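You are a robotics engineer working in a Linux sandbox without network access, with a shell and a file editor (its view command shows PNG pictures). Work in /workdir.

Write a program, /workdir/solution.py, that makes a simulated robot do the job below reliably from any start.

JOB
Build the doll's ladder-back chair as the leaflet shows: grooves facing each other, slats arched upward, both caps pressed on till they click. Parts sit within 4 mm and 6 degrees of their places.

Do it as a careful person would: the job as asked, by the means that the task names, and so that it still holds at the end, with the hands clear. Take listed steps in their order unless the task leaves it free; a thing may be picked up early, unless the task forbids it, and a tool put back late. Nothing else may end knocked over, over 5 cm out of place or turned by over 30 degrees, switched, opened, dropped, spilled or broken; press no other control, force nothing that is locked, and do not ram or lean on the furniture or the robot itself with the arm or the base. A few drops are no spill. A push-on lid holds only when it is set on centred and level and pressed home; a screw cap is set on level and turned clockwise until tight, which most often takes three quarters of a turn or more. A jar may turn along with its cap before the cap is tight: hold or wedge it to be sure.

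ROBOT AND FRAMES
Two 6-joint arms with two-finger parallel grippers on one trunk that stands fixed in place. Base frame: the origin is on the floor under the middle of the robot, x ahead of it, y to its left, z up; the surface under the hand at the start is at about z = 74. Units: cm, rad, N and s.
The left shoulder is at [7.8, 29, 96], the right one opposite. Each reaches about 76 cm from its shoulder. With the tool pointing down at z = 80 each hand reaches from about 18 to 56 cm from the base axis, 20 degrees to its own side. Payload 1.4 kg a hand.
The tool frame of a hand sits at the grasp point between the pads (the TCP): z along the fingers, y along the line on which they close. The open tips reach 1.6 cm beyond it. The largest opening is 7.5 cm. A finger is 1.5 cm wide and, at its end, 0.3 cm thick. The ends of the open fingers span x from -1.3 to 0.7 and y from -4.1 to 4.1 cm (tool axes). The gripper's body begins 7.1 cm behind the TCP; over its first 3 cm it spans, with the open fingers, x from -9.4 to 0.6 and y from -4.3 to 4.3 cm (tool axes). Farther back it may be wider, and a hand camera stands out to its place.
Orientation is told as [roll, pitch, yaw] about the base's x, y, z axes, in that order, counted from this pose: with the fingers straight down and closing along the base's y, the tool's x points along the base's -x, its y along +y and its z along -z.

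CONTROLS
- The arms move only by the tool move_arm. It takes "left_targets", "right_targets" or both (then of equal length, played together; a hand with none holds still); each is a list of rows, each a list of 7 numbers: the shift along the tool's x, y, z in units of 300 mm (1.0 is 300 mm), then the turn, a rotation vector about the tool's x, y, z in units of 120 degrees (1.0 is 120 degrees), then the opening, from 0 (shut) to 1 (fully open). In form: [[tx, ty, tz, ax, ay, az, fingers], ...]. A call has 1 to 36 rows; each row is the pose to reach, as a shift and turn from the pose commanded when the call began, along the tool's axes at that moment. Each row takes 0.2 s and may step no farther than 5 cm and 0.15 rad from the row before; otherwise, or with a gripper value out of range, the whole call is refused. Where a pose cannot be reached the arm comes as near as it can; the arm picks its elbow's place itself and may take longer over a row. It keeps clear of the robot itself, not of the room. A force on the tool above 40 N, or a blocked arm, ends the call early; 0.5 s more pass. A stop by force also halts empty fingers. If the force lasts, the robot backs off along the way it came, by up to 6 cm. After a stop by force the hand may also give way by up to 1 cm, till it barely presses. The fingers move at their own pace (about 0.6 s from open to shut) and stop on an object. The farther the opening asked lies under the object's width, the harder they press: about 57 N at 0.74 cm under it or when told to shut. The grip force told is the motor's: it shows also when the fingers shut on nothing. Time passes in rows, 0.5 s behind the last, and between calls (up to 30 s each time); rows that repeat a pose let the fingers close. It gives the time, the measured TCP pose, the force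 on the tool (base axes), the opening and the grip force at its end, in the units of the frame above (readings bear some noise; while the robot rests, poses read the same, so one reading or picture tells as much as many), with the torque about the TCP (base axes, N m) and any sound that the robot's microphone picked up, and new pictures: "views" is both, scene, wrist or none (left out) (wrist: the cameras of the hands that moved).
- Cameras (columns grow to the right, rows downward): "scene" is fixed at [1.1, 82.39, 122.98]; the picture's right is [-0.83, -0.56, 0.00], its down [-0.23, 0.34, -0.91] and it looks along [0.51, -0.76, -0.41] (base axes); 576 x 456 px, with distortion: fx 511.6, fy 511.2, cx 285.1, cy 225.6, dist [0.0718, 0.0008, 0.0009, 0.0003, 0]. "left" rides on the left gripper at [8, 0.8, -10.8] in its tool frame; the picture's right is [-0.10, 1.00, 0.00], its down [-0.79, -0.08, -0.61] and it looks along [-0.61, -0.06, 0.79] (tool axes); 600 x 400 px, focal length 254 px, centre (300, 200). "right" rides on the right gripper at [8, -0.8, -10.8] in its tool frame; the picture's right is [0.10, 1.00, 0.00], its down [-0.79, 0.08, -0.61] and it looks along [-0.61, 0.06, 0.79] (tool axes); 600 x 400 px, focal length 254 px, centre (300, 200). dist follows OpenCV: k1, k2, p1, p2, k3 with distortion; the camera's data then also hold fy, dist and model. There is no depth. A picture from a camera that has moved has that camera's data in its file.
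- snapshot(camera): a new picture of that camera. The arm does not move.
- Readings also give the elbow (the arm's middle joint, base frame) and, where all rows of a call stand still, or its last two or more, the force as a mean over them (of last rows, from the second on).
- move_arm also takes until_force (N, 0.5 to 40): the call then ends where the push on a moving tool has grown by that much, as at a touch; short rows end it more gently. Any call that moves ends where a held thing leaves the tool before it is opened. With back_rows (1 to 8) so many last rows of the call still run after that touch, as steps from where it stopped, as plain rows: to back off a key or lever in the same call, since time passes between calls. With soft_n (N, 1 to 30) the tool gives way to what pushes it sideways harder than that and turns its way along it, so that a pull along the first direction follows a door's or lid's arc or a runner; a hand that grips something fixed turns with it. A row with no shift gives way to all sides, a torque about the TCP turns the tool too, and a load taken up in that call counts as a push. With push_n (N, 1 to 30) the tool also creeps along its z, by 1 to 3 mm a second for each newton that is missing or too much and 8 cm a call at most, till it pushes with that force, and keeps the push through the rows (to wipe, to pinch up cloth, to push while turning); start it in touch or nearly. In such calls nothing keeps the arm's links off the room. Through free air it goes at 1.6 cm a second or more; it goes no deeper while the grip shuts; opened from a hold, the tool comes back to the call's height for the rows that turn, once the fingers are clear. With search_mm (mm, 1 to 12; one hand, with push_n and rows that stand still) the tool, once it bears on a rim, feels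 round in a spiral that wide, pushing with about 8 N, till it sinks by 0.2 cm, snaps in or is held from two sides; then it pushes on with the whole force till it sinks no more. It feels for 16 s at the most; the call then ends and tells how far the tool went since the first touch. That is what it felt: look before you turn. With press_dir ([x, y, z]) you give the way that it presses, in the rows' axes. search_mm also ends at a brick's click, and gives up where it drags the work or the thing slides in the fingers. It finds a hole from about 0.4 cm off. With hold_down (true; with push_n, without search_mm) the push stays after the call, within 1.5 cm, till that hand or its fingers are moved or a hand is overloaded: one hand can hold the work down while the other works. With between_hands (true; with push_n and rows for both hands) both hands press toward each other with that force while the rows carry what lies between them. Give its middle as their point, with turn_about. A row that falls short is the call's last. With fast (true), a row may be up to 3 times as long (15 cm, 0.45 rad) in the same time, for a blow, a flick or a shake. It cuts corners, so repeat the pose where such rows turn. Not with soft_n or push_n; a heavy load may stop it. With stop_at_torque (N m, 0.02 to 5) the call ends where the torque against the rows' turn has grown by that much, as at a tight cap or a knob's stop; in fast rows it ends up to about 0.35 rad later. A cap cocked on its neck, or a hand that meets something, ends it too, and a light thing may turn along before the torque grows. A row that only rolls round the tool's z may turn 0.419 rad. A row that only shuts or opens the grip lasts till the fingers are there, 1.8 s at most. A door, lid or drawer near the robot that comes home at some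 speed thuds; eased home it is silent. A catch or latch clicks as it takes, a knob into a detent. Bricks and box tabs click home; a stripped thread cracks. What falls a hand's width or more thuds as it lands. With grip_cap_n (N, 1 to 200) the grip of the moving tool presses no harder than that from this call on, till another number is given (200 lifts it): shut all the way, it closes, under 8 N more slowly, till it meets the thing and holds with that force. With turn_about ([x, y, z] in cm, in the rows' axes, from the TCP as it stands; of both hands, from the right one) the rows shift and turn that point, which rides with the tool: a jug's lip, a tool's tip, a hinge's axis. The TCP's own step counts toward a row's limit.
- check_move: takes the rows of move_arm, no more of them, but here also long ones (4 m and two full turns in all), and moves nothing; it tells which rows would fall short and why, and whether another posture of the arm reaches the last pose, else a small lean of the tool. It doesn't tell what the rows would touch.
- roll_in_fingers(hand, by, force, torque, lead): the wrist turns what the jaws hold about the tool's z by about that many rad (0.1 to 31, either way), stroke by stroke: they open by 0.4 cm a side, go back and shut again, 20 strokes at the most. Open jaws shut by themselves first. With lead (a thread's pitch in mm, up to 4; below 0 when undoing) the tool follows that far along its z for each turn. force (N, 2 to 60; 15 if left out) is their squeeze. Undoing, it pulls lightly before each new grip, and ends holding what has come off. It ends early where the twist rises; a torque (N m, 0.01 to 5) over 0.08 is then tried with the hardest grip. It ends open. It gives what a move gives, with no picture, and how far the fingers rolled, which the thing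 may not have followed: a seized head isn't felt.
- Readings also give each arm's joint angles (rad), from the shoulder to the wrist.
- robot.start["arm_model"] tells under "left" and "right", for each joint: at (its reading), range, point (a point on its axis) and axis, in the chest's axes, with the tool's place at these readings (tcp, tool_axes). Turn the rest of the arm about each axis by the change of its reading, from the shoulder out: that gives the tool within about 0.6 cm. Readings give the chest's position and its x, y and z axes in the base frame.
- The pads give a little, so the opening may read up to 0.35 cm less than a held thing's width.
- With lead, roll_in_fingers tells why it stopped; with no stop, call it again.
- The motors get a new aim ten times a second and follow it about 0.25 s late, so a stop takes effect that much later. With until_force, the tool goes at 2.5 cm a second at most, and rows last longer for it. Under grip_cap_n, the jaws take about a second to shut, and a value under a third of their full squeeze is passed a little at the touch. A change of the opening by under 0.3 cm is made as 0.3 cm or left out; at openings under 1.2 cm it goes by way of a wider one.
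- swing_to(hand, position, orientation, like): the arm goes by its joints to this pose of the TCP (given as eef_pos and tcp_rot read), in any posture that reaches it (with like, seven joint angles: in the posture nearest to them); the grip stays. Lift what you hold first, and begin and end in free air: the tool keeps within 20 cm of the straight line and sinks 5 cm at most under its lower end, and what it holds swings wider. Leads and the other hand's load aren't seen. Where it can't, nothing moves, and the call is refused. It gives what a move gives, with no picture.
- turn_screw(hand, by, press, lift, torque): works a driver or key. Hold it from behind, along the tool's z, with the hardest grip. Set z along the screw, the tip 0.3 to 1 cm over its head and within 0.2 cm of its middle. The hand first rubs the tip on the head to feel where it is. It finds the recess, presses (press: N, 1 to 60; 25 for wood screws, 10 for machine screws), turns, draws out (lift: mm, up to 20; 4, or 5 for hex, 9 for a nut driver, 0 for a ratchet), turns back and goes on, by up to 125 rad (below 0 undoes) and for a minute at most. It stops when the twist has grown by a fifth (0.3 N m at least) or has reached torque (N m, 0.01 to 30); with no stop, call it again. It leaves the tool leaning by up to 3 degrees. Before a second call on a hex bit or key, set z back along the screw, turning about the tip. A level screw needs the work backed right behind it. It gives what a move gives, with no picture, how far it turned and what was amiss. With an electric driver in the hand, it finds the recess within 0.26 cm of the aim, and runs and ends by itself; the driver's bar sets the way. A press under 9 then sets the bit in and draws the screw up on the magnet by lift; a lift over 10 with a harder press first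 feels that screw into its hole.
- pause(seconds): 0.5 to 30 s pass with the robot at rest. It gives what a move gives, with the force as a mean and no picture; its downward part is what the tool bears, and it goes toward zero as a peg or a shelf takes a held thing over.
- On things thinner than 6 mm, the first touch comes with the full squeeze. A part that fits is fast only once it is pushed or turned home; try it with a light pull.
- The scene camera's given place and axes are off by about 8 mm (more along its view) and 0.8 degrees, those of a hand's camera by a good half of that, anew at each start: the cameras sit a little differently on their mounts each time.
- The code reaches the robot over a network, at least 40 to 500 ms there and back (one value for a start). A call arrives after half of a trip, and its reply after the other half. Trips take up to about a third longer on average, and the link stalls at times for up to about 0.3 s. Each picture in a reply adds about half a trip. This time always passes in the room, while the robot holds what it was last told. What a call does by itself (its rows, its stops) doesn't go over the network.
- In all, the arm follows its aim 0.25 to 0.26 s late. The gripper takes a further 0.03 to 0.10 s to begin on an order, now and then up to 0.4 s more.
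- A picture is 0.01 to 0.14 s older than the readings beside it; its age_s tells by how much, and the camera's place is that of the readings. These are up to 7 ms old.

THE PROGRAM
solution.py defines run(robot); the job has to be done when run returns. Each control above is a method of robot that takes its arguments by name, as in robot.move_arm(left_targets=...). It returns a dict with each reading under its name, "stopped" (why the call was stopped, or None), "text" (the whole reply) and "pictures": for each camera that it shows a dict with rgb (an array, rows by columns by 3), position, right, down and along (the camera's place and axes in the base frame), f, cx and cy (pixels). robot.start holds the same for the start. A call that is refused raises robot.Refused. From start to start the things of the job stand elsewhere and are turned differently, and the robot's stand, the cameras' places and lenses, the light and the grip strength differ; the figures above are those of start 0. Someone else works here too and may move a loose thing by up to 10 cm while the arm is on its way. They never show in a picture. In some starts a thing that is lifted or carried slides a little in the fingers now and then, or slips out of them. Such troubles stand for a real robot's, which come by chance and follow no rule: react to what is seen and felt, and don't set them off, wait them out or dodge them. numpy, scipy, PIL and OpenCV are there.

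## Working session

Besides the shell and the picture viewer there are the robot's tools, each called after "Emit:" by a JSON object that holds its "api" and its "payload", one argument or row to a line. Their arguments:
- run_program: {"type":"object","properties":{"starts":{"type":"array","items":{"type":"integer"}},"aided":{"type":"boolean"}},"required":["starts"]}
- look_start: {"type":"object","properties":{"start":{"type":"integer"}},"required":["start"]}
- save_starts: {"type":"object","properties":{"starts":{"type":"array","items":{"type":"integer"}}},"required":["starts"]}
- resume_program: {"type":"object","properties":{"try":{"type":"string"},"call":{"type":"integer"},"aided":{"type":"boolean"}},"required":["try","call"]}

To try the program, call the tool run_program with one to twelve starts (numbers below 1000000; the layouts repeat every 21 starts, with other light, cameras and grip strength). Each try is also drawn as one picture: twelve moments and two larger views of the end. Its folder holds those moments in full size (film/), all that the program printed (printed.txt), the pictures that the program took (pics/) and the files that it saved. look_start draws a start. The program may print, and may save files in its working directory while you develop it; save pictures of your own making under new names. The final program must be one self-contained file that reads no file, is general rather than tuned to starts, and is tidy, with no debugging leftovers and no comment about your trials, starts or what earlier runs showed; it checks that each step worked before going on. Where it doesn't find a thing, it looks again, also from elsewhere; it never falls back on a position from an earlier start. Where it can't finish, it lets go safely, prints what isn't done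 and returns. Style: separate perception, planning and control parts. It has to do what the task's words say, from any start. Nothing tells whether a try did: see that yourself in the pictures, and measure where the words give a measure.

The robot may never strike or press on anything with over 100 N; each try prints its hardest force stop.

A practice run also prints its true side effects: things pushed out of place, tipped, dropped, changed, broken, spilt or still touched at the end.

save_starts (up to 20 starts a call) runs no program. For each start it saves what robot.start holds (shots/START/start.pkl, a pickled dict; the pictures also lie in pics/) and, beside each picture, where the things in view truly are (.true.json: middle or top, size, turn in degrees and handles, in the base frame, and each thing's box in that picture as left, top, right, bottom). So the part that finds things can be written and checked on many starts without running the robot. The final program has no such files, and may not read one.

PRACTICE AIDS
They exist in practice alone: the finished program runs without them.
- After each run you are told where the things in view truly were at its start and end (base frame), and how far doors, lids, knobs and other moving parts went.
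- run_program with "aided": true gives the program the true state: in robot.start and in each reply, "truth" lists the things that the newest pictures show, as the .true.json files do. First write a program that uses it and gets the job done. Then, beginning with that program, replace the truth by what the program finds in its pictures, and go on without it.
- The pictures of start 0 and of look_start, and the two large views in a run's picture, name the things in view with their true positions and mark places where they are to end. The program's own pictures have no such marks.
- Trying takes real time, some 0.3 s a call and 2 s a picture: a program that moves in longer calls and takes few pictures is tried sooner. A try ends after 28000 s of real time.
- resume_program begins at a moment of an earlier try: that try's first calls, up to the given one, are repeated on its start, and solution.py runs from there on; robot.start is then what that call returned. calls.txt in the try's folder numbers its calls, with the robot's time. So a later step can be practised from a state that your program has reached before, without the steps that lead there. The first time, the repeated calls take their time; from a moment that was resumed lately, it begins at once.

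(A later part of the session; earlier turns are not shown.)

```bash
cd /workdir; cat src/p0_geometry.py src/p1_models.py
```

```text
"""Builds the doll's ladder-back chair with two arms.

The parts of this file, in order: geometry, models, perception, planning,
control and the job itself. Lengths are in cm, forces in N, joint angles in
rad and all other angles in degrees. A pose is a 4 x 4 matrix.
"""
import itertools
import re
from collections import namedtuple
from functools import cached_property

import cv2
import numpy as np
from scipy.spatial import ConvexHull
from scipy.spatial.distance import cdist
from scipy.spatial.transform import Rotation

SIDES = ('left', 'right')
TABLE_Z = 74.0


class Trouble(Exception):
    """A step did not work out; the message says how."""


def other_side(side):
    return SIDES[1 - SIDES.index(side)]


# =============================================================================
# Geometry
# =============================================================================

FINGERS_DOWN = np.diag([-1.0, 1.0, -1.0, 1.0])
X, Y, Z = np.eye(3)


def pose(rotation, position):
    T = np.eye(4)
    T[:3, :3], T[:3, 3] = rotation, position
    return T


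def shift(x=0.0, y=0.0, z=0.0):
    return pose(np.eye(3), (x, y, z))


def from_twist(twist):
    """The pose of a shift and a rotation vector (rad), given as six numbers."""
    return pose(cv2.Rodrigues(np.array(twist[3:], float))[0], twist[:3])


def to_twist(T):
    return np.r_[T[:3, 3], Rotation.from_matrix(T[:3, :3]).as_rotvec()]


def turn(axis, degrees):
    return pose(cv2.Rodrigues(unit(axis) * np.radians(degrees))[0], 0.0)


def about(point, T):
    """The motion T, carried out about a point instead of the origin."""
    return shift(*point) @ T @ shift(*-np.asarray(point))


def inverse(T):
    return pose(T[:3, :3].T, -T[:3, :3].T @ T[:3, 3])


def apply(T, points):
    return np.asarray(points) @ T[:3, :3].T + T[:3, 3]


def unit(vector):
    return np.asarray(vector, float) / np.linalg.norm(vector)


def heading(vector):
    return np.degrees(np.arctan2(vector[1], vector[0]))


def wrap(degrees):
    return (degrees + 180.0) % 360.0 - 180.0


def tilt(T):
    return np.degrees(np.arccos(np.clip(T[2, 2], -1.0, 1.0)))


def gap(A, B):
    """Distance and angle between two poses."""
    twist = to_twist(inverse(A) @ B)
    return np.linalg.norm(twist[:3]), np.degrees(np.linalg.norm(twist[3:]))


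def tool_pose(position, yaw, pitch):
    """Fingers down, then swung up by `pitch` toward the heading `yaw`."""
    return shift(*position) @ turn(Z, yaw) @ turn(Y, -pitch) @ FINGERS_DOWN


def corners(xs, ys, zs):
    return np.array(list(itertools.product(xs, ys, zs)), float)


def circle(radius, z, count):
    angles = np.arange(count) * 2 * np.pi / count
    return np.c_[radius * np.cos(angles), radius * np.sin(angles), np.full(count, z)]


def raised(T, height):
    return shift(z=height) @ T


def on_table(T):
    return shift(*T[:2, 3], TABLE_Z) @ turn(Z, heading(T[:3, 0]))


def between(A, B, share):
    return A @ from_twist(share * to_twist(inverse(A) @ B))


# =============================================================================
# Models
# =============================================================================
# A part's origin is the middle of its underside. The chair's back is at +y,
# a post's groove faces its +x, and a slat's length lies along its x.

SEAT_Z = 8.5
SOCKET_X, SOCKET_Y = 4.2, 3.59
RECESS_X, RECESS_Y, RECESS_Z = 3.86, (-3.59, 2.11), 7.95
TENON, GROOVE_FOOT, POST_TOP, PIN_TOP = 1.81, 3.8, 14.8, 15.7
SLAT_END, BAND_END, SLAT_HEIGHT = 3.64, 3.43, 3.6
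BALL_RADIUS, BALL_Z, COLLAR_RADIUS = 0.94, 1.55, 0.84
PAD_X, PAD_Y = 3.78, 2.78
BOARD_TOP = 0.8

# Where the parts belong: posts, slats and pad in the frame, a cap on its post.
SOCKETS = [shift(m * SOCKET_X, SOCKET_Y, SEAT_Z - TENON) @ turn(Z, 90 + 90 * m) for m in (-1, 1)]
GROOVES_TOP = shift(0, SOCKET_Y, SEAT_Z - TENON + POST_TOP)
RUNGS = [shift(0, SOCKET_Y, SEAT_Z - TENON + GROOVE_FOOT + level * SLAT_HEIGHT) for level in range(3)]
SEAT = shift(0, np.mean(RECESS_Y), RECESS_Z)
ON_PIN = shift(z=POST_TOP)
EITHER_WAY = [turn(Z, 0), turn(Z, 180)]


class Shape:
    """Convex solids, which hide and block, and the edges that a camera sees."""

    def __init__(self, spacing=0.15):
        self.spacing, self.solids, self.lines = spacing, [], []

    def solid(self, points):
        self.solids.append(np.array(points, float))

    def line(self, *points):
        self.lines += zip(points, points[1:])

    def ring(self, xs, ys, z):
        self.line(*[(xs[i], ys[j], z) for i, j in ((0, 0), (1, 0), (1, 1), (0, 1), (0, 0))])

    def uprights(self, xs, ys, zs):
        for x, y in itertools.product(xs, ys):
            self.line((x, y, zs[0]), (x, y, zs[1]))

    def box(self, xs, ys, zs, rings=(0, 1)):
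        self.solid(corners(xs, ys, zs))
        self.uprights(xs, ys, zs)
        for end in rings:
            self.ring(xs, ys, zs[end])

    @cached_property
    def vertices(self):
        return np.vstack(self.solids)

    @cached_property
    def centre(self):
        return (self.vertices.min(0) + self.vertices.max(0)) / 2

    @cached_property
    def radius(self):
        return np.linalg.norm(self.vertices - self.centre, axis=1).max()

    @cached_property
    def faces(self):
        """The planes of all solids, and the index at which each solid's begin."""
        planes = [np.unique(ConvexHull(solid).equations.round(5), axis=0) for solid in self.solids]
        return np.vstack(planes), np.cumsum([0] + [len(p) for p in planes[:-1]])

    @cached_property
    def skin(self):
        """Points spread over the surface, for distance checks."""
        lines = [(solid[a], solid[b]) for solid in self.solids for face in ConvexHull(solid).simplices
                 for a, b in itertools.combinations(face, 2)]
        points = np.vstack([self.vertices, sample_lines(lines, 0.7)[0]])
        return points[np.unique(np.floor(points / (4 * self.spacing)), axis=0, return_index=True)[1]]

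    @cached_property
    def edges(self):
        return sample_lines(self.lines, self.spacing)

    def outline(self, eye):
        """Points on the edges, the step to the next point, and each point's edge."""
        return self.edges

    def distance(self, points):
        planes, starts = self.faces
        return np.maximum.reduceat(points @ planes[:, :3].T + planes[:, 3], starts, axis=1).min(1)

    def hides(self, eye, points, grow):
        """Which of the points are hidden from the eye, with the solids grown a little."""
        planes, starts = self.faces
        rate = (points - eye) @ planes[:, :3].T + 1e-12
        hit = (grow - planes[:, :3] @ eye - planes[:, 3]) / rate
        enter = np.maximum.reduceat(np.where(rate < 0, hit, -np.inf), starts, axis=1)
        leave = np.minimum.reduceat(np.where(rate > 0, hit, np.inf), starts, axis=1)
        return ((enter < leave) & (enter > 0) & (enter < 1)).any(1)


def sample_lines(lines, spacing):
    lines = np.array(lines, float)
    spans = lines[:, 1] - lines[:, 0]
    counts = np.maximum(1, np.round(np.linalg.norm(spans, axis=1) / spacing)).astype(int)
    edge = np.repeat(np.arange(len(lines)), counts)
    along = np.concatenate([(np.arange(count) + 0.5) / count for count in counts])
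    return lines[edge, 0] + along[:, None] * spans[edge], (spans / counts[:, None])[edge], edge


class CapShape(Shape):
    """A ball on a collar; its outline depends on where it is seen from."""

    def __init__(self):
        super().__init__(0.1)
        self.solid(np.vstack([circle(COLLAR_RADIUS, z, 12) for z in (0, 0.95)]))
        ball = np.vstack([circle(np.cos(a), np.sin(a), 8) for a in np.radians([-70, -35, 0, 35, 70])])
        self.solid(ball * BALL_RADIUS + BALL_Z * Z)

    def outline(self, eye):
        toward = eye - BALL_Z * Z
        sine = min(BALL_RADIUS / np.linalg.norm(toward), 1.0)
        across = unit(np.cross(toward, Z) + 1e-9 * X)
        axes = np.array([across, np.cross(unit(toward), across), unit(toward)])
        ball = BALL_RADIUS * circle(np.sqrt(1 - sine ** 2), sine, 40) @ axes + BALL_Z * Z
        lines = [pair for loop in (ball, circle(COLLAR_RADIUS, 0, 40)) for pair in zip(loop, np.roll(loop, 1, 0))]
        lines += [(foot, foot + 0.95 * Z) for foot in (across * COLLAR_RADIUS, -across * COLLAR_RADIUS)]
        points, steps, edge = sample_lines(lines, self.spacing)
        return points, steps, np.where(edge < 80, edge // 5, edge)


def frame_shape():
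    shape = Shape()
    wide, deep, under = 4.99, 4.38, 7.25
    shape.ring((-wide, wide), (-deep, deep), SEAT_Z)
    for z in (SEAT_Z, RECESS_Z):
        shape.ring((-RECESS_X, RECESS_X), RECESS_Y, z)
    shape.line((-wide, 2.82, under), (-wide, -deep, under), (wide, -deep, under), (wide, 2.82, under))
    shape.line((-3.46, deep, under), (3.46, deep, under))
    shape.solid(corners((-wide, wide), (-deep, deep), (under, RECESS_Z)))
    for m, inner in zip((-1, 1), RECESS_Y):
        shape.solid(corners((-wide, wide), (inner, m * deep), (under, SEAT_Z)))
        shape.solid(corners((m * RECESS_X, m * wide), (-deep, deep), (under, SEAT_Z)))
        shape.ring((m * SOCKET_X - 0.475, m * SOCKET_X + 0.475), (SOCKET_Y - 0.475, SOCKET_Y + 0.475), SEAT_Z)
        shape.uprights([m * wide], (-deep, deep), (under, SEAT_Z))
        shape.box((m * 3.46, m * wide), (2.82, deep), (0, under), rings=[0])
        shape.box((m * 3.84, m * 4.89), (-4.32, -3.15), (0, under), rings=[0])
        shape.solid(corners((m * 4.09, m * 4.51), (-3.15, 2.82), (2.64, 3.29)))
        for x, z in itertools.product((m * 4.09, m * 4.51), (2.64, 3.29)):
            shape.line((x, -3.15, z), (x, 2.82, z))
    for x, ys, zs in ((4.09, (-0.33, 0.1), (2.77, 3.17)), (3.81, (-3.92, -3.45), (4.05, 4.7))):
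        shape.solid(corners((-x, x), ys, zs))
        for y, z in itertools.product(ys, zs):
            shape.line((-x, y, z), (x, y, z))
    return shape


def post_shape():
    shape = Shape()
    half, tenon, slot, floor, foot = 0.735, 0.445, 0.26, 0.31, GROOVE_FOOT
    square = (-half, half)
    shape.box((-tenon, tenon), (-tenon, tenon), (0, TENON), rings=[0])
    shape.ring(square, square, TENON)
    shape.uprights(square, square, (TENON, POST_TOP))
    shape.line((-half, half, POST_TOP), (-half, -half, POST_TOP))
    shape.line((half, slot, foot), (half, -slot, foot))
    shape.solid(corners((-half, floor), square, (TENON, POST_TOP)))
    shape.solid(corners(square, square, (TENON, foot)))
    shape.solid(np.vstack([circle(0.25, z, 8) for z in (POST_TOP, PIN_TOP)]))
    for m in (-1, 1):
        shape.line(*[(x, m * y, POST_TOP) for x, y in ((-half, half), (half, half), (half, slot), (floor, slot))])
        shape.line((half, m * slot, foot), (half, m * slot, POST_TOP))
        shape.solid(corners(square, (m * slot, m * half), (TENON, POST_TOP)))
    return shape


def slat_band(x):
    """The heights of the lower and upper edge of a slat's arched band."""
    arch = 0.5 + 0.5 * np.cos(np.pi * x / BAND_END)
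    return np.array([0.9 + 1.17 * arch, 2.08 + 1.27 * arch])


def slat_shape():
    shape = Shape()
    faces, outer = (-0.2, 0.2), 3.84
    for m in (-1, 1):
        shape.solid(corners((m * BAND_END, m * outer), faces, (0, SLAT_HEIGHT)))
        shape.uprights([m * outer], faces, (0, SLAT_HEIGHT))
        for z, band in zip((0, SLAT_HEIGHT), slat_band(BAND_END)):
            shape.ring((m * BAND_END, m * outer), faces, z)
            shape.uprights([m * BAND_END], faces, (z, band))
    xs = np.linspace(-BAND_END, BAND_END, 13)
    curves = [np.c_[xs, np.full(13, y), zs] for y in faces for zs in slat_band(xs)]
    for curve in curves:
        shape.line(*curve)
    for k in range(12):
        shape.solid(np.vstack([curve[k:k + 2] + [-0.03 * X, 0.03 * X] for curve in curves]))
    return shape


def pad_shape():
    shape = Shape()
    shape.box((-PAD_X, PAD_X), (-PAD_Y, PAD_Y), (0, 0.55))
    shape.box((-3.71, 3.71), (-2.72, 2.72), (0.55, 1.67), rings=[1])
    return shape


def board_shape(holder, racks):
    shape = Shape(0.3)
    shape.solid(corners((-12, 12), (-12.5, 12.5), (0, BOARD_TOP)))
    shape.ring((-12, 12), (-12.5, 12.5), BOARD_TOP)
    for (x, y), long, wide, top in [(holder, 1.27, 1.27, 2.58)] + [(rack, 4.39, 0.73, 1.58) for rack in racks]:
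        shape.box((x - long, x + long), (y - wide, y + wide), (BOARD_TOP, top))
    return shape


def finger_shape(m):
    """The finger on the side m of the tool's y, with its pad at y = 0."""
    shape = Shape()
    front = np.array([(0.62, 0.26, 1.6), (0.72, 0.41, 0.3), (0.72, 0.67, -1.18), (0.75, 2.19, -4.84)]) * (1, m, 1)
    back = np.array([(0.6, 0, 1.6), (-0.57, 0, 1.58), (-2.59, 0, -1.11), (-3.83, 0, -3.14)])
    shape.line(*front[::-1], *back)
    shape.solid(np.vstack([front[:3], front[:3] * (1, 0, 1), back[:3], back[:3] + 0.26 * m * Y]))
    shape.solid(np.vstack([front[2:], front[2:] * (1, 0, 1), back[2:], back[2:] + 0.5 * m * Y,
                           corners((-7.0, 0.7), (0, 2.5 * m), [-7.0]), [(0.7, 2.5 * m, -5.8)]]))
    return shape


def palm_shape(camera):
    """The gripper's body with the wrist, the camera and its stalk."""
    shape = Shape(0.3)
    shape.solid(corners((-9.4, 0.6), (-4.3, 4.3), (-10.2, -7.0)))
    shape.solid(corners((-7.0, 0.7), (-3.5, 3.5), (-7.0, -6.0)))
    shape.solid(np.vstack([circle(4.0, z, 8) for z in (-21, -10)]) - 4.4 * X)
    lens = apply(camera, corners((-1.2, 1.2), (-1.2, 1.2), (-2.2, 0.6)))
    shape.solid(lens)
    shape.solid(np.vstack([corners(*[(c - 0.6, c + 0.6) for c in end]) for end in ((-1.5, 0, -13), lens.mean(0))]))
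    return shape
```

```bash
cd /workdir; cat src/p2_perception.py
```

```text
# =============================================================================
# Perception
# =============================================================================

def spread(x=0.0, y=0.0, z=0.0, roll=0.0, pitch=0.0, yaw=0.0):
    """Standard deviations of a pose."""
    return np.r_[x, y, z, np.radians([roll, pitch, yaw])] + 1e-4


def loose(distance, angle):
    return spread(distance, distance, distance, angle, angle, angle)


def flat(distance, angle):
    return spread(distance, distance, yaw=angle)


def read_pose(reply, side):
    rotation = Rotation.from_euler('xyz', reply[side + '_tcp_rot']).as_matrix()
    return pose(rotation, reply[side + '_eef_pos']) @ FINGERS_DOWN


def camera_pose(picture):
    axes = np.array([picture['right'], picture['down'], picture['along']]).T
    return from_twist(to_twist(pose(axes, picture['position'])))


class Node:
    """A pose that rides on another node's, perhaps with a shape."""

    def __init__(self, kind, parent=None, T=np.eye(4), shape=None):
        self.kind, self.parent, self.T, self.shape = kind, parent, T, shape
        self.slot = None        # its six rows in the scene's covariance
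        self.known = False      # whether its pose is believed at present

    @property
    def world(self):
        return self.T if self.parent is None else self.parent.world @ self.T

    @property
    def position(self):
        return self.world[:3, 3]

    @property
    def centre(self):
        return apply(self.world, self.shape.centre)

    @property
    def vertices(self):
        return apply(self.world, self.shape.vertices)

    @property
    def lineage(self):
        return [self] + (self.parent.lineage if self.parent else [])

    @property
    def held(self):
        return any(node.kind == 'tool' for node in self.lineage)

    def seen_from(self, other):
        return inverse(other.world) @ self.world


class Hand:
    """A gripper: its pose as read, a steady and a drifting error on that, and its camera."""

    def __init__(self, start, side):
        self.read = Node('reading', None, read_pose(start, side))
        self.bias = Node('bias', self.read)
        self.tcp = Node('tool', self.bias)
        self.mount = inverse(self.read.T) @ camera_pose(start['pictures'][side])
        self.camera = Node('camera', self.tcp, self.mount)
        self.fingers = [Node('finger', self.tcp, shape=finger_shape(m)) for m in (-1, 1)]
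        self.palm = Node('palm', self.tcp, shape=palm_shape(self.mount))
        self.open_to(start[side + '_width'])

    def open_to(self, width):
        self.width = width
        for m, finger in zip((-1, 1), self.fingers):
            finger.T = shift(y=m * width / 2)


class View:
    """One picture of a hand's camera."""

    DIRECTIONS = 12

    def __init__(self, picture, camera):
        self.image = np.asarray(picture['rgb'], np.float32)
        self.camera, self.focal = camera, picture['f']
        self.middle = np.array([picture['cx'], picture['cy']]) - 0.5
        self.size = np.array(self.image.shape[1::-1])

    def project(self, points):
        """Pixels of the points, and which of them lie in the picture."""
        local = apply(inverse(self.camera.world), points)
        pixels = local[..., :2] / np.maximum(local[..., 2:], 0.1) * self.focal + self.middle
        return pixels, (local[..., 2] > 2) & ((pixels > 3) & (pixels < self.size - 4)).all(-1)

    def index(self, pixels):
        whole = np.clip(pixels + 0.5, 0, self.size - 1).astype(int)
        return whole[..., 1], whole[..., 0]

    @cached_property
    def tints(self):
        """Maps in which the wooden parts, the boards and the pad stand out, whatever the light."""
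        red, green, blue = np.log(cv2.GaussianBlur(self.image, (0, 0), 1.0) + 4).transpose(2, 0, 1)
        return {'wood': (red - green) / 0.2, 'board': (green - red) / 0.12, 'pad': (blue - green) / 0.18}

    @cached_property
    def edge_distance(self):
        """For each direction, how far each pixel is from an edge that runs that way."""
        image = cv2.GaussianBlur(np.log(self.image + 25), (0, 0), 0.8)
        slopes = [cv2.Sobel(image, -1, *order) / 8 for order in ((1, 0), (0, 1))]
        channel = (slopes[0] ** 2 + slopes[1] ** 2).argmax(2)[..., None]
        gx, gy = [np.take_along_axis(slope, channel, 2)[..., 0] for slope in slopes]
        edges = cv2.Canny((gx * 1e4).astype(np.int16), (gy * 1e4).astype(np.int16), 170, 340, L2gradient=True) > 0
        angle = np.arctan2(gy, gx)
        masks = [edges & (np.abs(np.sin(angle - k * np.pi / self.DIRECTIONS)) < 0.33) for k in range(self.DIRECTIONS)]
        return np.array([cv2.distanceTransform((~mask).astype(np.uint8), cv2.DIST_L2, 3) for mask in masks])

    def edges_across(self, pixels, normals, reach):
        """Offsets and strengths of the edges met along each normal."""
        steps = np.arange(-reach - 1, reach + 1.01, 0.5)
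        lanes = []
        for aside in (-1, 0, 1):
            starts = pixels + aside * normals[:, ::-1] * (1, -1)
            grid = (starts[:, None] + steps[:, None] * normals[:, None]).astype(np.float32)
            lanes.append(cv2.remap(self.image, grid, None, cv2.INTER_CUBIC, borderMode=cv2.BORDER_REPLICATE))
        profile = sum(lanes) / 3
        slope = np.linalg.norm(profile[:, 2:] - profile[:, :-2], axis=2)
        askew = np.linalg.norm(lanes[2] - lanes[0], axis=2)[:, 2:-2] / 2
        before, here, after = slope[:, :-2], slope[:, 1:-1], slope[:, 2:]
        offsets = steps[2:-2] + 0.25 * np.clip((after - before) / np.maximum(2 * here - before - after, 1e-6), -1, 1)
        contrast = (here / (np.linalg.norm(profile[:, 2:-2], axis=2) + 30)) ** 2
        is_edge = (here > before) & (here >= after) & (askew < 0.55 * here)
        return offsets, np.where(is_edge, contrast / (contrast + 0.08 ** 2), 0)


class Trace:
    """The visible part of a thing's outline, where it is expected in a view."""

    def __init__(self, view, thing, blockers):
        self.view, self.thing = view, thing
        world, eye = thing.world, view.camera.position
        local, steps, edge = thing.shape.outline(apply(inverse(world), eye))
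        points = apply(world, local)
        pixels, shown = view.project(points)
        along = view.project(apply(world, local + steps))[0] - pixels
        length = np.linalg.norm(along, axis=1)
        keep = np.flatnonzero(shown & (length > 0.05))
        keep = keep[~hidden(eye, points[keep], blockers)]
        self.points, self.pixels, self.edge = points[keep], pixels[keep], edge[keep]
        self.normals = along[keep, ::-1] * (-1, 1) / length[keep, None]
        self.weights = np.minimum(length[keep] / 2, 1)
        # Errors along one edge are alike, so a long edge counts for less than its length.
        self.votes = self.weights / (1 + np.bincount(self.edge, self.weights)[self.edge] / 15)
        angles = np.arctan2(self.normals[:, 1], self.normals[:, 0])
        self.directions = np.round(angles / np.pi * View.DIRECTIONS).astype(int) % View.DIRECTIONS

    def jacobian(self, toward, size):
        """How far the pixels move along `toward` for a change in each pose of the scene."""
        camera = self.view.camera.world
        local = apply(inverse(camera), self.points)
        toward = np.broadcast_to(toward, self.pixels.shape)
        pull = np.c_[toward, -(toward * local[:, :2]).sum(1) / local[:, 2]] * self.view.focal / local[:, 2:]
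        pull = pull @ camera[:3, :3].T
        J = np.zeros((len(pull), size))
        for sign, nodes in ((1, self.thing.lineage), (-1, self.view.camera.lineage)):
            for node in nodes:
                if node.slot is not None:
                    W = node.world
                    J[:, node.slot] += sign * np.c_[pull @ W[:3, :3], np.cross(self.points - W[:3, 3], pull) @ W[:3, :3]]
        return J

    def confirmed(self):
        """How much of the outline has an edge of the picture on it."""
        if not len(self.pixels):
            return 0.0
        offsets, strengths = self.view.edges_across(self.pixels, self.normals, 2)
        return nearest_edges(offsets, strengths, 0.0, 0.7)[1] @ self.weights


def hidden(eye, points, blockers):
    result = np.zeros(len(points), bool)
    rays = points - eye
    rays /= np.linalg.norm(rays, axis=1, keepdims=True)
    for node in blockers:
        near = np.linalg.norm(np.cross(rays, node.centre - eye), axis=1) < node.shape.radius + 0.3
        near = np.flatnonzero(near & ~result)
        if len(near):
            to_local = inverse(node.world)
            grow = 0.15 if node.kind in ('finger', 'palm') else -0.02
            result[near] = node.shape.hides(apply(to_local, eye), apply(to_local, points[near]), grow)
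    return result


def nearest_edges(offsets, strengths, expected, blur):
    """The offset of the edge near each expected one, and how sure it is that there is one."""
    votes = strengths * np.exp(-0.5 * ((offsets - np.reshape(expected, (-1, 1))) / blur) ** 2)
    total = votes.sum(1)
    return (votes * offsets).sum(1) / (total + 1e-9), total / (total + 0.15)


class Tracker:
    """A Kalman filter over the poses of hands, cameras and things, fed by edges in pictures."""

    DRIFT = loose(0.45, 1.0)
    IN_HAND = spread(0.15, 0.05, 0.15, 0.7, 2.5, 0.7)
    FAIR_MATCH, SURE_MATCH, CLEAR_MATCH = 0.33, 0.5, 0.62
    ENOUGH_OUTLINE = 12.0

    def __init__(self, start):
        self.nodes, self.things = [], []
        self.covariance = np.zeros((0, 0))
        self.random = np.random.default_rng(0)
        self.hands = {side: Hand(start, side) for side in SIDES}
        self.views = {side: View(start['pictures'][side], self.hands[side].camera) for side in SIDES}
        for hand in self.hands.values():
            self.add(hand.bias, loose(0.4, 2.5))
            self.add(hand.tcp, self.DRIFT)
            self.add(hand.camera, loose(0.35, 0.3))

    def add(self, node, doubt):
        node.slot = slice(6 * len(self.nodes), 6 * len(self.nodes) + 6)
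        self.nodes.append(node)
        self.covariance = np.pad(self.covariance, (0, 6))
        self.loosen(node, doubt)
        return node

    def put(self, node, parent, T, doubt, frame=None):
        """Gives a node a new pose and forgets what was known of the old one."""
        node.parent, node.T, node.known = parent, T, True
        self.covariance[node.slot, :] = self.covariance[:, node.slot] = 0
        self.loosen(node, doubt, frame)

    def loosen(self, node, doubt, frame=None):
        """Allows that a node has moved, along and about the axes of `frame` (its own if none)."""
        F = np.eye(4) if frame is None else inverse(node.world) @ frame
        A = np.kron(np.eye(2), F[:3, :3])
        A[:3, 3:] = np.cross(F[:3, 3], F[:3, :3].T).T
        self.covariance[node.slot, node.slot] += A * doubt ** 2 @ A.T

    def jolt(self, thing, hard=1.0):
        """Allows that a thing has moved in the ways that its hold leaves open."""
        if thing.parent is None:
            self.loosen(thing, hard * flat(0.3, 2.5), shift(*thing.centre))
        elif thing.parent.kind == 'tool':
            self.loosen(thing, hard * self.IN_HAND / 2, thing.parent.world)
        else:
            self.loosen(thing, min(hard, 1.0) * loose(0.02, 0.6))

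    def save(self):
        return self.covariance.copy(), [(node.parent, node.T, node.known) for node in self.nodes]

    def restore(self, saved):
        self.covariance = saved[0].copy()
        for node, state in zip(self.nodes, saved[1]):
            node.parent, node.T, node.known = state

    def follow(self, reply, moved):
        """Takes in the readings after a hand has moved; older pictures no longer hold."""
        self.views = {}
        for side, hand in self.hands.items():
            now = read_pose(reply, side)
            distance, angle = gap(hand.read.T, now)
            kept = np.exp(-(0.2 * (side == moved) + distance + angle / 3) / 40)
            hand.read.T, hand.tcp.T = now, from_twist(kept * to_twist(hand.tcp.T))
            self.covariance[hand.tcp.slot, :] *= kept
            self.covariance[:, hand.tcp.slot] *= kept
            self.loosen(hand.tcp, self.DRIFT * np.sqrt(1 - kept ** 2))
            hand.open_to(reply[side + '_width'])

    def see(self, side, picture):
        hand = self.hands[side]
        hand.read.T = camera_pose(picture) @ inverse(hand.mount)
        self.views[side] = View(picture, hand.camera)

    def blockers(self):
        grippers = [node for hand in self.hands.values() for node in hand.fingers + [hand.palm]]
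        return grippers + [thing for thing in self.things if thing.known]

    def traces(self, views, things, blockers=None):
        blockers = self.blockers() if blockers is None else blockers
        traces = [Trace(view, thing, blockers) for view in views for thing in things]
        return [trace for trace in traces if len(trace.points)]

    def match(self, views, thing):
        """The share of a thing's outline that the views confirm; None if too little of it shows."""
        traces = self.traces(views, [thing])
        length = sum(trace.weights.sum() for trace in traces)
        return sum(trace.confirmed() for trace in traces) / length if length > self.ENOUGH_OUTLINE else None

    def evidence(self, views, things):
        """Grows with the outline that the views confirm and shrinks with the outline that they don't."""
        return sum(trace.confirmed() - 0.4 * trace.weights.sum() for trace in self.traces(views, things))

    def _root(self):
        values, vectors = np.linalg.eigh(self.covariance)
        return vectors * np.sqrt(np.maximum(values, 0))

    def _nudge(self, change):
        for node in self.nodes:
            node.T = node.T @ from_twist(change[node.slot])

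    def _search(self, traces, root):
        """Tries many likely changes and returns the one that lays the outlines best on edges."""
        weights = np.concatenate([trace.votes for trace in traces])
        chosen = np.sort(self.random.choice(len(weights), 260, p=weights / weights.sum()))
        moves = np.stack([np.vstack([t.jacobian(axis, len(root)) for t in traces])[chosen] @ root for axis in np.eye(2)], 1)
        _, sizes, modes = np.linalg.svd(moves.reshape(-1, len(root)) / np.sqrt(len(chosen)), full_matrices=False)
        modes, sizes = modes[sizes > 0.6], sizes[sizes > 0.6]
        if not len(sizes):
            return np.zeros(len(root))
        moves = (moves @ modes.T).reshape(-1, len(sizes)).T
        pixels = np.vstack([trace.pixels for trace in traces])[chosen]
        directions = np.concatenate([trace.directions for trace in traces])[chosen]
        views = list(dict.fromkeys(trace.view for trace in traces))
        which = np.concatenate([np.full(len(t.points), views.index(t.view)) for t in traces])[chosen]
        maps = np.array([view.edge_distance for view in views])
        trials = self.random.normal(size=(3000, len(sizes))) * self.random.uniform(0.3, 1.3, (3000, 1))
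        for blur in np.geomspace(np.clip(sizes[0] / 2, 1.5, 6), 1.2, 8 if sizes[0] > 3 else 4):
            rows, columns = views[0].index(pixels + (trials @ moves).reshape(len(trials), -1, 2))
            scores = (1 / (1 + (maps[which, directions, rows, columns] / blur) ** 2)).mean(1)
            best = trials[np.argsort(0.003 * (trials ** 2).sum(1) - scores)[:80]]
            scatter = self.random.normal(size=(12 * len(best), len(sizes))) / np.hypot(2 * sizes / blur, 2)
            trials = np.vstack([best, np.repeat(best, 12, 0) + scatter])
        return best[0] @ modes

    def fit(self, views, things, blockers=None):
        """Updates all poses from the outlines of these things in these views."""
        traces, root = self.traces(views, things, blockers), self._root()
        if sum(trace.weights.sum() for trace in traces) < self.ENOUGH_OUTLINE:
            return
        change = self._search(traces, root)
        self._nudge(root @ change)
        information = prior = np.eye(len(root))
        for blur in (1.6, 1.0, 0.7):
            traces = self.traces(views, things, blockers)
            if not traces:
                break
            J = np.vstack([trace.jacobian(trace.normals, len(root)) for trace in traces]) @ root
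            found = [t.view.edges_across(t.pixels, t.normals, np.ceil(3 * blur)) for t in traces]
            offsets, strengths = (np.vstack(part) for part in zip(*found))
            weights = np.concatenate([trace.votes for trace in traces])
            step = np.zeros(len(root))
            for _ in range(6):
                misses, sure = nearest_edges(offsets, strengths, J @ step, blur)
                weighted = J.T * (weights * sure / (1.3 * blur) ** 2)
                information = prior + weighted @ J
                step = np.linalg.solve(information, weighted @ misses - change)
            change += step
            self._nudge(root @ step)
        self.covariance = root @ np.linalg.solve(information, root.T)

    def _attempt(self, view, group, surprise):
        """Fits a group, allowing for so much unforeseen motion. Gives the matches of those things that show."""
        self.loosen(view.camera.parent, surprise / 3 * self.DRIFT)
        for thing in {node for member in group for node in member.lineage if node.shape}:
            self.jolt(thing, surprise)
        self.fit([view], group)
        matches = {thing: self.match([view], thing) for thing in group}
        return {thing: match for thing, match in matches.items() if match is not None}

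    def _confirm(self, view, group):
        """Fits those things of a group that a view bears out, and gives the matches of all that show."""
        before = self.save()
        matches, best = self._attempt(view, group, 0), self.save()
        for surprise in (3, 6):
            worst = min(matches.values(), default=1.0)
            if worst < self.SURE_MATCH:
                evidence = self.evidence([view], group)
                self.restore(before)
                wider = self._attempt(view, group, surprise)
                if min(wider.values(), default=0.0) > max(self.SURE_MATCH, worst + 0.1) and self.evidence([view], group) > evidence:
                    DBG('surprise', surprise, [(t.kind, round(matches.get(t, 0), 2), round(m, 2)) for t, m in wider.items()])
                    matches, best = wider, self.save()
                self.restore(best)
        self.report += [thing.kind[:2] + (view is self.views.get('left') and 'L' or 'R') + '%02d' % (100 * m) for thing, m in matches.items()]  #DEV
        rest = [thing for thing in group if matches.get(thing, 1.0) >= self.FAIR_MATCH]
        if len(rest) < len(group):
            self.restore(before)
            matches.update(self._confirm(view, rest) if rest else {})
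        return matches

    def track(self, things):
        """Fits the things in the current views, the clearest first. Returns those that are not where they should be."""
        groups, matches = {}, {}
        for trace in self.traces(self.views.values(), things):
            groups.setdefault((trace.view, trace.thing.lineage[-1]), {})[trace.thing] = trace.weights.sum()
        self.report = []  #DEV
        for (view, _), group in sorted(groups.items(), key=lambda item: -sum(item[1].values())):
            for thing, match in self._confirm(view, list(group)).items():
                matches.setdefault(thing, []).append(match)
        return {thing for thing, found in matches.items()
                if max(found) < self.SURE_MATCH and min(found) + max(found) < self.FAIR_MATCH + self.SURE_MATCH}

    def calibrate(self):
        """Finds how each camera sits on its hand, from the fingers in its picture."""
        for side, view in self.views.items():
            self.fit([view], self.hands[side].fingers, blockers=[])
```

```bash
cd /workdir; cat src/p2b_scene.py src/p3a_kin.py
```

```text
# One way in which a kind of thing can rest, and how its tint then stands out. `probes` are pairs of points
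# inside and outside it, tried at each of `yaws` every `step` cm; `rests` are the poses that look alike to them.
Pattern = namedtuple('Pattern', 'tint probes yaws step rests doubt')


def border_probes(long, wide, z, margin, count):
    """Pairs of points just inside and just outside a level rectangle."""
    pairs = []
    for m, along in itertools.product((-1, 1), np.linspace(-0.7, 0.7, count)):
        pairs.append([(m * (long + out), along * wide, z) for out in (-margin, margin)])
        pairs.append([(along * long, m * (wide + out), z) for out in (-margin, margin)])
    return np.array(pairs)


def strip_probes(middle, aside, beyond):
    """Pairs of points on the middle line of a strip, and beside it or beyond its ends."""
    pairs = [(point, point + m * aside) for point in middle for m in (-1, 1)]
    return np.array(pairs + [(middle[0], middle[0] - beyond), (middle[-1], middle[-1] + beyond)])


def turned(step, rest=np.eye(4), span=360):
    return [turn(Z, yaw) @ rest for yaw in range(0, span, step)]


def patterns_for(kind):
    askew = spread(0.5, 0.5, 0.4, 7, 7, 7)
    if kind == 'board':
        return [Pattern('board', border_probes(12.25, 12.25, BOARD_TOP, 1.6, 5), range(0, 90, 6), 1.2, turned(90), flat(1, 4))]
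    if kind == 'frame':
        return [Pattern('wood', border_probes(4.7, 4.7, SEAT_Z, 1.4, 4), range(0, 90, 15), 1.0, turned(30), flat(1.6, 9))]
    if kind == 'pad':
        return [Pattern('pad', border_probes(PAD_X, PAD_Y, 1.3, 1.0, 3), range(0, 180, 15), 0.8, turned(45, span=180), flat(0.7, 12))]
    if kind == 'cap':
        rests = [np.eye(4)] + turned(45, shift(-1.25, 0, COLLAR_RADIUS) @ turn(Y, 86))
        return [Pattern('wood', np.stack([circle(0.3, 1.2, 10), circle(2.0, 1.2, 10)], 1), [0], 0.4, rests, flat(0.5, 15))]
    if kind == 'post':
        lying = shift(-PIN_TOP / 2, 0, 0.735) @ turn(Y, 90)
        rests = [rest @ roll for rest in turned(180, lying) for roll in turned(90)]
        middle = apply(lying, np.linspace(1.2, 14.3, 8)[:, None] * Z)
        return [Pattern('wood', strip_probes(middle, 1.9 * Y, 2.5 * X), range(0, 180, 6), 0.6, rests, askew)]
    xs = np.linspace(-3.3, 3.3, 7)
    middle, lying = np.c_[xs, 0 * xs, slat_band(xs).mean(0)], shift(0, -1.8, 0.2) @ turn(X, -90)
    return [Pattern('wood', strip_probes(apply(rest, middle), 1.3 * rest[:3, 2], 1.4 * X), range(0, span, 12), 0.5, [rest], askew)
            for rest, span in ((lying, 360), (np.eye(4), 180))]


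class Scene(Tracker):
    """The things of the job: where they are, and how to find them when they are not known."""

    def __init__(self, start):
        super().__init__(start)
        post, slat, cap = post_shape(), slat_shape(), CapShape()
        racks = [(-5, y) for y in (7, 0, -7)]
        self.frame, self.pad = self._new('frame', frame_shape()), self._new('pad', pad_shape())
        self.posts = [self._new('post', post) for _ in range(2)]
        self.slats = [self._new('slat', slat) for _ in racks]
        self.caps = [self._new('cap', cap) for _ in range(2)]
        self.boards = [self._new('board', board_shape((6, 6), racks)), self._new('board', board_shape((-6, 6), []))]
        self.holders = {'post': [(board, shift(x, 6, BOARD_TOP) @ turn(Z, -90)) for board, x in zip(self.boards[::-1], (-6, 6))],
                        'slat': [(self.boards[0], shift(*rack, BOARD_TOP)) for rack in racks]}
        for part, holder in zip(self.posts + self.slats, self.holders['post'] + self.holders['slat']):
            part.parent, part.T = holder
            self.loosen(part, spread(0.04, 0.04, 0.03, 1 if part.kind == 'slat' else 0.3, 0.3, 0.7))
        self.decoys = []        # places that looked like a part from afar but not from close by

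    def _new(self, kind, shape):
        self.things.append(self.add(Node(kind, shape=shape), spread()))
        return self.things[-1]

    def known(self):
        return [thing for thing in self.things if thing.known]

    def family(self, head):
        """A thing and all that rides on it."""
        return [thing for thing in self.things if head in thing.lineage]

    def fitted(self, parts):
        """Those of the parts that are in the chair, the lowest first."""
        return sorted((part for part in parts if self.frame in part.lineage), key=lambda part: part.position[2])

    def forget(self, head):
        for thing in self.family(head):
            thing.known = False
        head.parent, head.T = None, head.world

    def ground(self, points):
        """The height of the table or board under each point."""
        height = np.full(np.shape(points)[:-1], TABLE_Z)
        for board in self.boards:
            if board.known:
                over = (np.abs(apply(inverse(board.world), points)[..., :2]) < (12, 12.5)).all(-1)
                height = np.where(over, TABLE_Z + BOARD_TOP, height)
        return height

    def vacant(self, part, places):
        """Those of the places (host and pose in it) that no other part of this kind takes up."""
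        others = [thing for thing in self.known() if thing.kind == part.kind and thing is not part]
        return [(host, T) for host, T in places
                if host.known and not any(other.parent is host and gap(other.T, T)[0] < 2.5 for other in others)]

    def places(self, part):
        """Where a part may go in the chair as it stands: pairs of a host and a pose in it."""
        if part.kind == 'post':
            places = self.vacant(part, [(self.frame, socket) for socket in SOCKETS])
        elif part.kind == 'cap':
            places = self.vacant(part, [(post, T) for post in self.fitted(self.posts) for T in turned(20, ON_PIN)])
        else:
            place = RUNGS[(self.fitted(self.slats) + [part]).index(part)] if part.kind == 'slat' else SEAT
            places = [(self.frame, place @ way) for way in EITHER_WAY]
        if self.fitted([part]):
            return [min(places, key=lambda place: np.dot(gap(place[0].world @ place[1], part.world), (100, 1)))]
        return places

    def misfit(self, part):
        """How far, and by what angle, a part in the chair is from its place."""
        (host, place), centre = self.places(part)[0], part.shape.centre
        T = inverse(place) @ part.seen_from(host)
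        return np.linalg.norm(apply(T, centre) - centre), tilt(T) if part.kind == 'cap' else gap(T, np.eye(4))[1]

    def in_grooves(self, slat):
        """The poses at which a slat could have come to rest between the posts."""
        (frame, lowest), doubt = self.places(slat)[0], spread(0.1, 0.1, 0.3, 1, 1.5, 1)
        return [(frame, raised(lowest, height), doubt) for height in np.arange(0, GROOVES_TOP[2, 3] - lowest[2, 3] - 0.4, 0.7)]

    def _niches(self, part):
        """The holders, and the places in the chair, that a lost part could have fallen into."""
        holders = [(host, T @ roll, spread(0.6, 0.15, 0.4, 5, 7, 4)) for host, T in self.vacant(part, self.holders.get(part.kind, []))
                   for roll in turned(90 if part.kind == 'post' else 360)]
        if part.kind == 'slat':
            return holders + (self.in_grooves(part) if len(self.fitted(self.posts)) == 2 and self.frame.known else [])
        if part.kind in ('post', 'cap') and self.frame.known:
            return holders + [(host, T, spread(0.1, 0.1, 0.4, 3, 3, 3)) for host, T in self.places(part)]
        return holders

    def _unexplained(self, view):
        """The pixels that show neither a hand nor a thing that is known."""
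        mask = np.zeros(view.image.shape[:2], np.uint8)
        to_camera = inverse(view.camera.world)
        for node in self.blockers():
            for solid in node.shape.solids if node.kind != 'board' else ():
                points = apply(node.world, solid)
                if apply(to_camera, points)[:, 2].min() > 1:
                    cv2.fillConvexPoly(mask, cv2.convexHull(view.project(points)[0].round().astype(np.int32)), 1)
        return cv2.dilate(mask, np.ones((5, 5))) == 0

    def _spots(self, thing, step, within):
        """Points on all that a thing could rest on, up to some distance from where it was last."""
        spots = corners(np.arange(24, 68, step), np.arange(-62, 62, step), [TABLE_Z])
        spots = spots[np.linalg.norm(spots[:, :2] - thing.centre[:2], axis=1) < within]
        spots[:, 2] = self.ground(spots)
        if thing.kind == 'board':
            return spots[spots[:, 2] == TABLE_Z]
        on_seat = (np.linalg.norm(spots - self.frame.position, axis=1) < 5) & self.frame.known
        return np.vstack([spots, spots[on_seat] + (SEAT_Z + RECESS_Z) / 2 * Z])

    def _sightings(self, view, pattern, spots):
        """The spots at which a pattern stands out in a view, each with how clearly."""
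        tint = np.where(self._unexplained(view), view.tints[pattern.tint], np.nan)
        scores = []
        for yaw in pattern.yaws:
            pixels, shown = view.project(spots[:, None, None] + apply(turn(Z, yaw), pattern.probes))
            values = np.where(shown, tint[view.index(pixels)], np.nan)
            contrast = np.tanh(1.5 * (values[..., 0] - values[..., 1]))
            scores.append(np.nansum(contrast, 1) / np.maximum(np.isfinite(contrast).sum(1) + 1, 0.7 * len(pattern.probes)))
        scores, sightings = np.array(scores), []
        while scores.size and scores.max() > 0.3 and len(sightings) < 4:
            k, best = np.unravel_index(scores.argmax(), scores.shape)
            close = np.linalg.norm(spots - spots[best], axis=1) < np.abs(pattern.probes[..., :2]).max()
            middle = spots[close & (scores[k] > 0.95 * scores[k, best])].mean(0)
            sightings.append((scores[k, best], shift(*middle[:2], spots[best, 2]) @ turn(Z, pattern.yaws[k])))
            scores[:, close] = 0
        return sightings

    def choose(self, thing, options):
        """Fits a thing from each of some supposed places (arguments of `put`) and keeps the best. Gives its match."""
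        before, views, family, outcomes = self.save(), list(self.views.values()), self.family(thing), []
        for number, option in enumerate(options):
            self.restore(before)
            self.put(thing, *option)
            for member in family:
                member.known = True
            for view in sorted(views, key=lambda view: np.linalg.norm(view.camera.position - thing.position)):
                self.fit([view], family)
            outcomes.append((self.evidence(views, family), -number, self.save()))
        _, number, state = max(outcomes)
        self.restore(state)
        matches = [self.match([view], member) for view in views for member in family]
        matches = [match for match in matches if match is not None]
        return (np.mean(matches) + min(matches)) / 2 if matches else 0.0, -number

    def _rest_at(self, thing, T, pattern):
        """Tries each way of resting at a place, and again round the best one. Gives the match."""
        match, number = self.choose(thing, [(None, T @ rest, pattern.doubt, T) for rest in pattern.rests])
        if match > self.FAIR_MATCH / 2:
            T = thing.world @ inverse(pattern.rests[number])
            match, _ = self.choose(thing, [(None, T @ rest, pattern.doubt, T) for rest in pattern.rests])
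        return match

    def find(self, thing, within=np.inf, least=Tracker.SURE_MATCH):
        """Looks for a thing in the current views, up to some distance from where it was last."""
        self.forget(thing)
        before, outcomes = self.save(), [(least, self.save())]
        sightings = [(score, T, pattern) for pattern in patterns_for(thing.kind) for view in self.views.values()
                     for score, T in self._sightings(view, pattern, self._spots(thing, pattern.step, within))]
        for score, T, pattern in [(0, None, None)] + sorted(sightings, key=lambda sighting: -sighting[0])[:6]:
            self.restore(before)
            if pattern:
                match = self._rest_at(thing, T, pattern)
            else:
                match = self.choose(thing, self._niches(thing))[0] if self._niches(thing) else 0.0
            match -= 0.1 * sum(np.linalg.norm(thing.centre - decoy) < 2 for decoy in self.decoys)
            if match > 0.3: DBG('   try', thing.kind, score, match, thing.centre, tilt(thing.world))  #DEV
            outcomes.append((match, self.save()))
            if match > self.CLEAR_MATCH:
                break
        self.restore(max(outcomes, key=lambda outcome: outcome[0])[1])
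        return thing.known


# =============================================================================
# Planning
# =============================================================================

class Kinematics:
    """One arm: a swivel, three parallel hinges, a wrist hinge and a roll."""

    AXES = (Z, Y, Y, Y, X, Z)
    STIFFNESS = 100 * np.array([80.0, 80.0, 80.0, 10.0, 10.0, 10.0])    # N cm per rad

    def __init__(self, start, side):
        model, joints = start['arm_model'][side], [0, 1, 3, 4, 5, 6]
        chest = pose(np.array(start['chest axes']).T, start['chest position'])
        points = apply(chest, np.array(model['point'])[joints])
        axes = np.array(model['axis'])[joints] @ chest[:3, :3].T
        tool = chest @ from_twist(to_twist(pose(np.array(model['tool_axes']).T, model['tcp'])))
        wrist = points[5] + axes[5] * (axes[5] @ (points[4] - points[5]))
        self.base = np.r_[points[0, :2], points[1, 2]]
        chain = np.array([self.base, points[1], points[2], points[3], wrist])
        self.lengths = np.linalg.norm(np.diff(chain, axis=0), axis=1)
        out, upper, fore, drop = self.lengths
        self.links = [shift(*self.base), shift(x=out), shift(z=upper), shift(z=fore), shift(z=-drop), shift()]
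        self.tool = FINGERS_DOWN @ shift(*-apply(inverse(tool), wrist))
        q = self.joints(tool)
        signs = np.sign([F[:3, :3] @ own @ given for F, own, given in zip(self.frames(q), self.AXES, axes)])
        spans = np.array(model['range'])[joints] - np.array(model['at'])[joints, None]
        self.low, self.high = np.sort(q[:, None] + signs[:, None] * spans).T
        self.low[1] = max(self.low[1], -1.0)        # leaning back farther, the arm meets the trunk

    def frames(self, q):
        steps = (link @ from_twist(np.r_[0, 0, 0, axis * angle]) for link, axis, angle in zip(self.links, self.AXES, q))
        return list(itertools.accumulate(steps, np.matmul))

    def tcp(self, q):
        return self.frames(q)[-1] @ self.tool

    def joints(self, tcp):
        """Joint angles for a pose; the arm is straight where it is too far off."""
        out, upper, fore, drop = self.lengths
        wrist = shift(*-self.base) @ tcp @ inverse(self.tool)
        swivel = heading(wrist[:3, 3])
        W = turn(Z, -swivel) @ wrist
        pitch = np.arctan2(W[0, 2], W[2, 2])
        hinge, roll = -np.arcsin(np.clip(W[1, 2], -1, 1)), np.arctan2(W[1, 0], W[1, 1])
        x, z = W[0, 3] + drop * np.sin(pitch) - out, W[2, 3] + drop * np.cos(pitch)
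        elbow = np.arccos(np.clip((x * x + z * z - upper ** 2 - fore ** 2) / (2 * upper * fore), -1, 1))
        shoulder = np.arctan2(x, z) - np.arctan2(fore * np.sin(elbow), upper + fore * np.cos(elbow))
        return np.array([np.radians(swivel), shoulder, elbow, pitch - shoulder - elbow, hinge, roll])

    def slack(self, tcp):
        """How far (rad) the pose lies inside the joints' ranges."""
        q = self.joints(tcp)
        return min((q - self.low).min(), (self.high - q).min(), q[2] - 0.4, 1.25 - abs(q[4]))

    def within_range(self, q):
        return np.clip(q, np.maximum(self.low + 0.06, [-9, -9, 0.5, -9, -9, -9]), self.high - 0.06)

    def give(self, q, force, point):
        """How far the joints' aims must lead for the hand to push with a force at a point."""
        torques = [np.cross(point - F[:3, 3], force) @ F[:3, :3] @ axis for F, axis in zip(self.frames(q), self.AXES)]
        return np.array(torques) / self.STIFFNESS

    def outward(self, point):
        """The heading from the shoulder to a point."""
        return heading(np.asarray(point)[:2] - self.base[:2])
```

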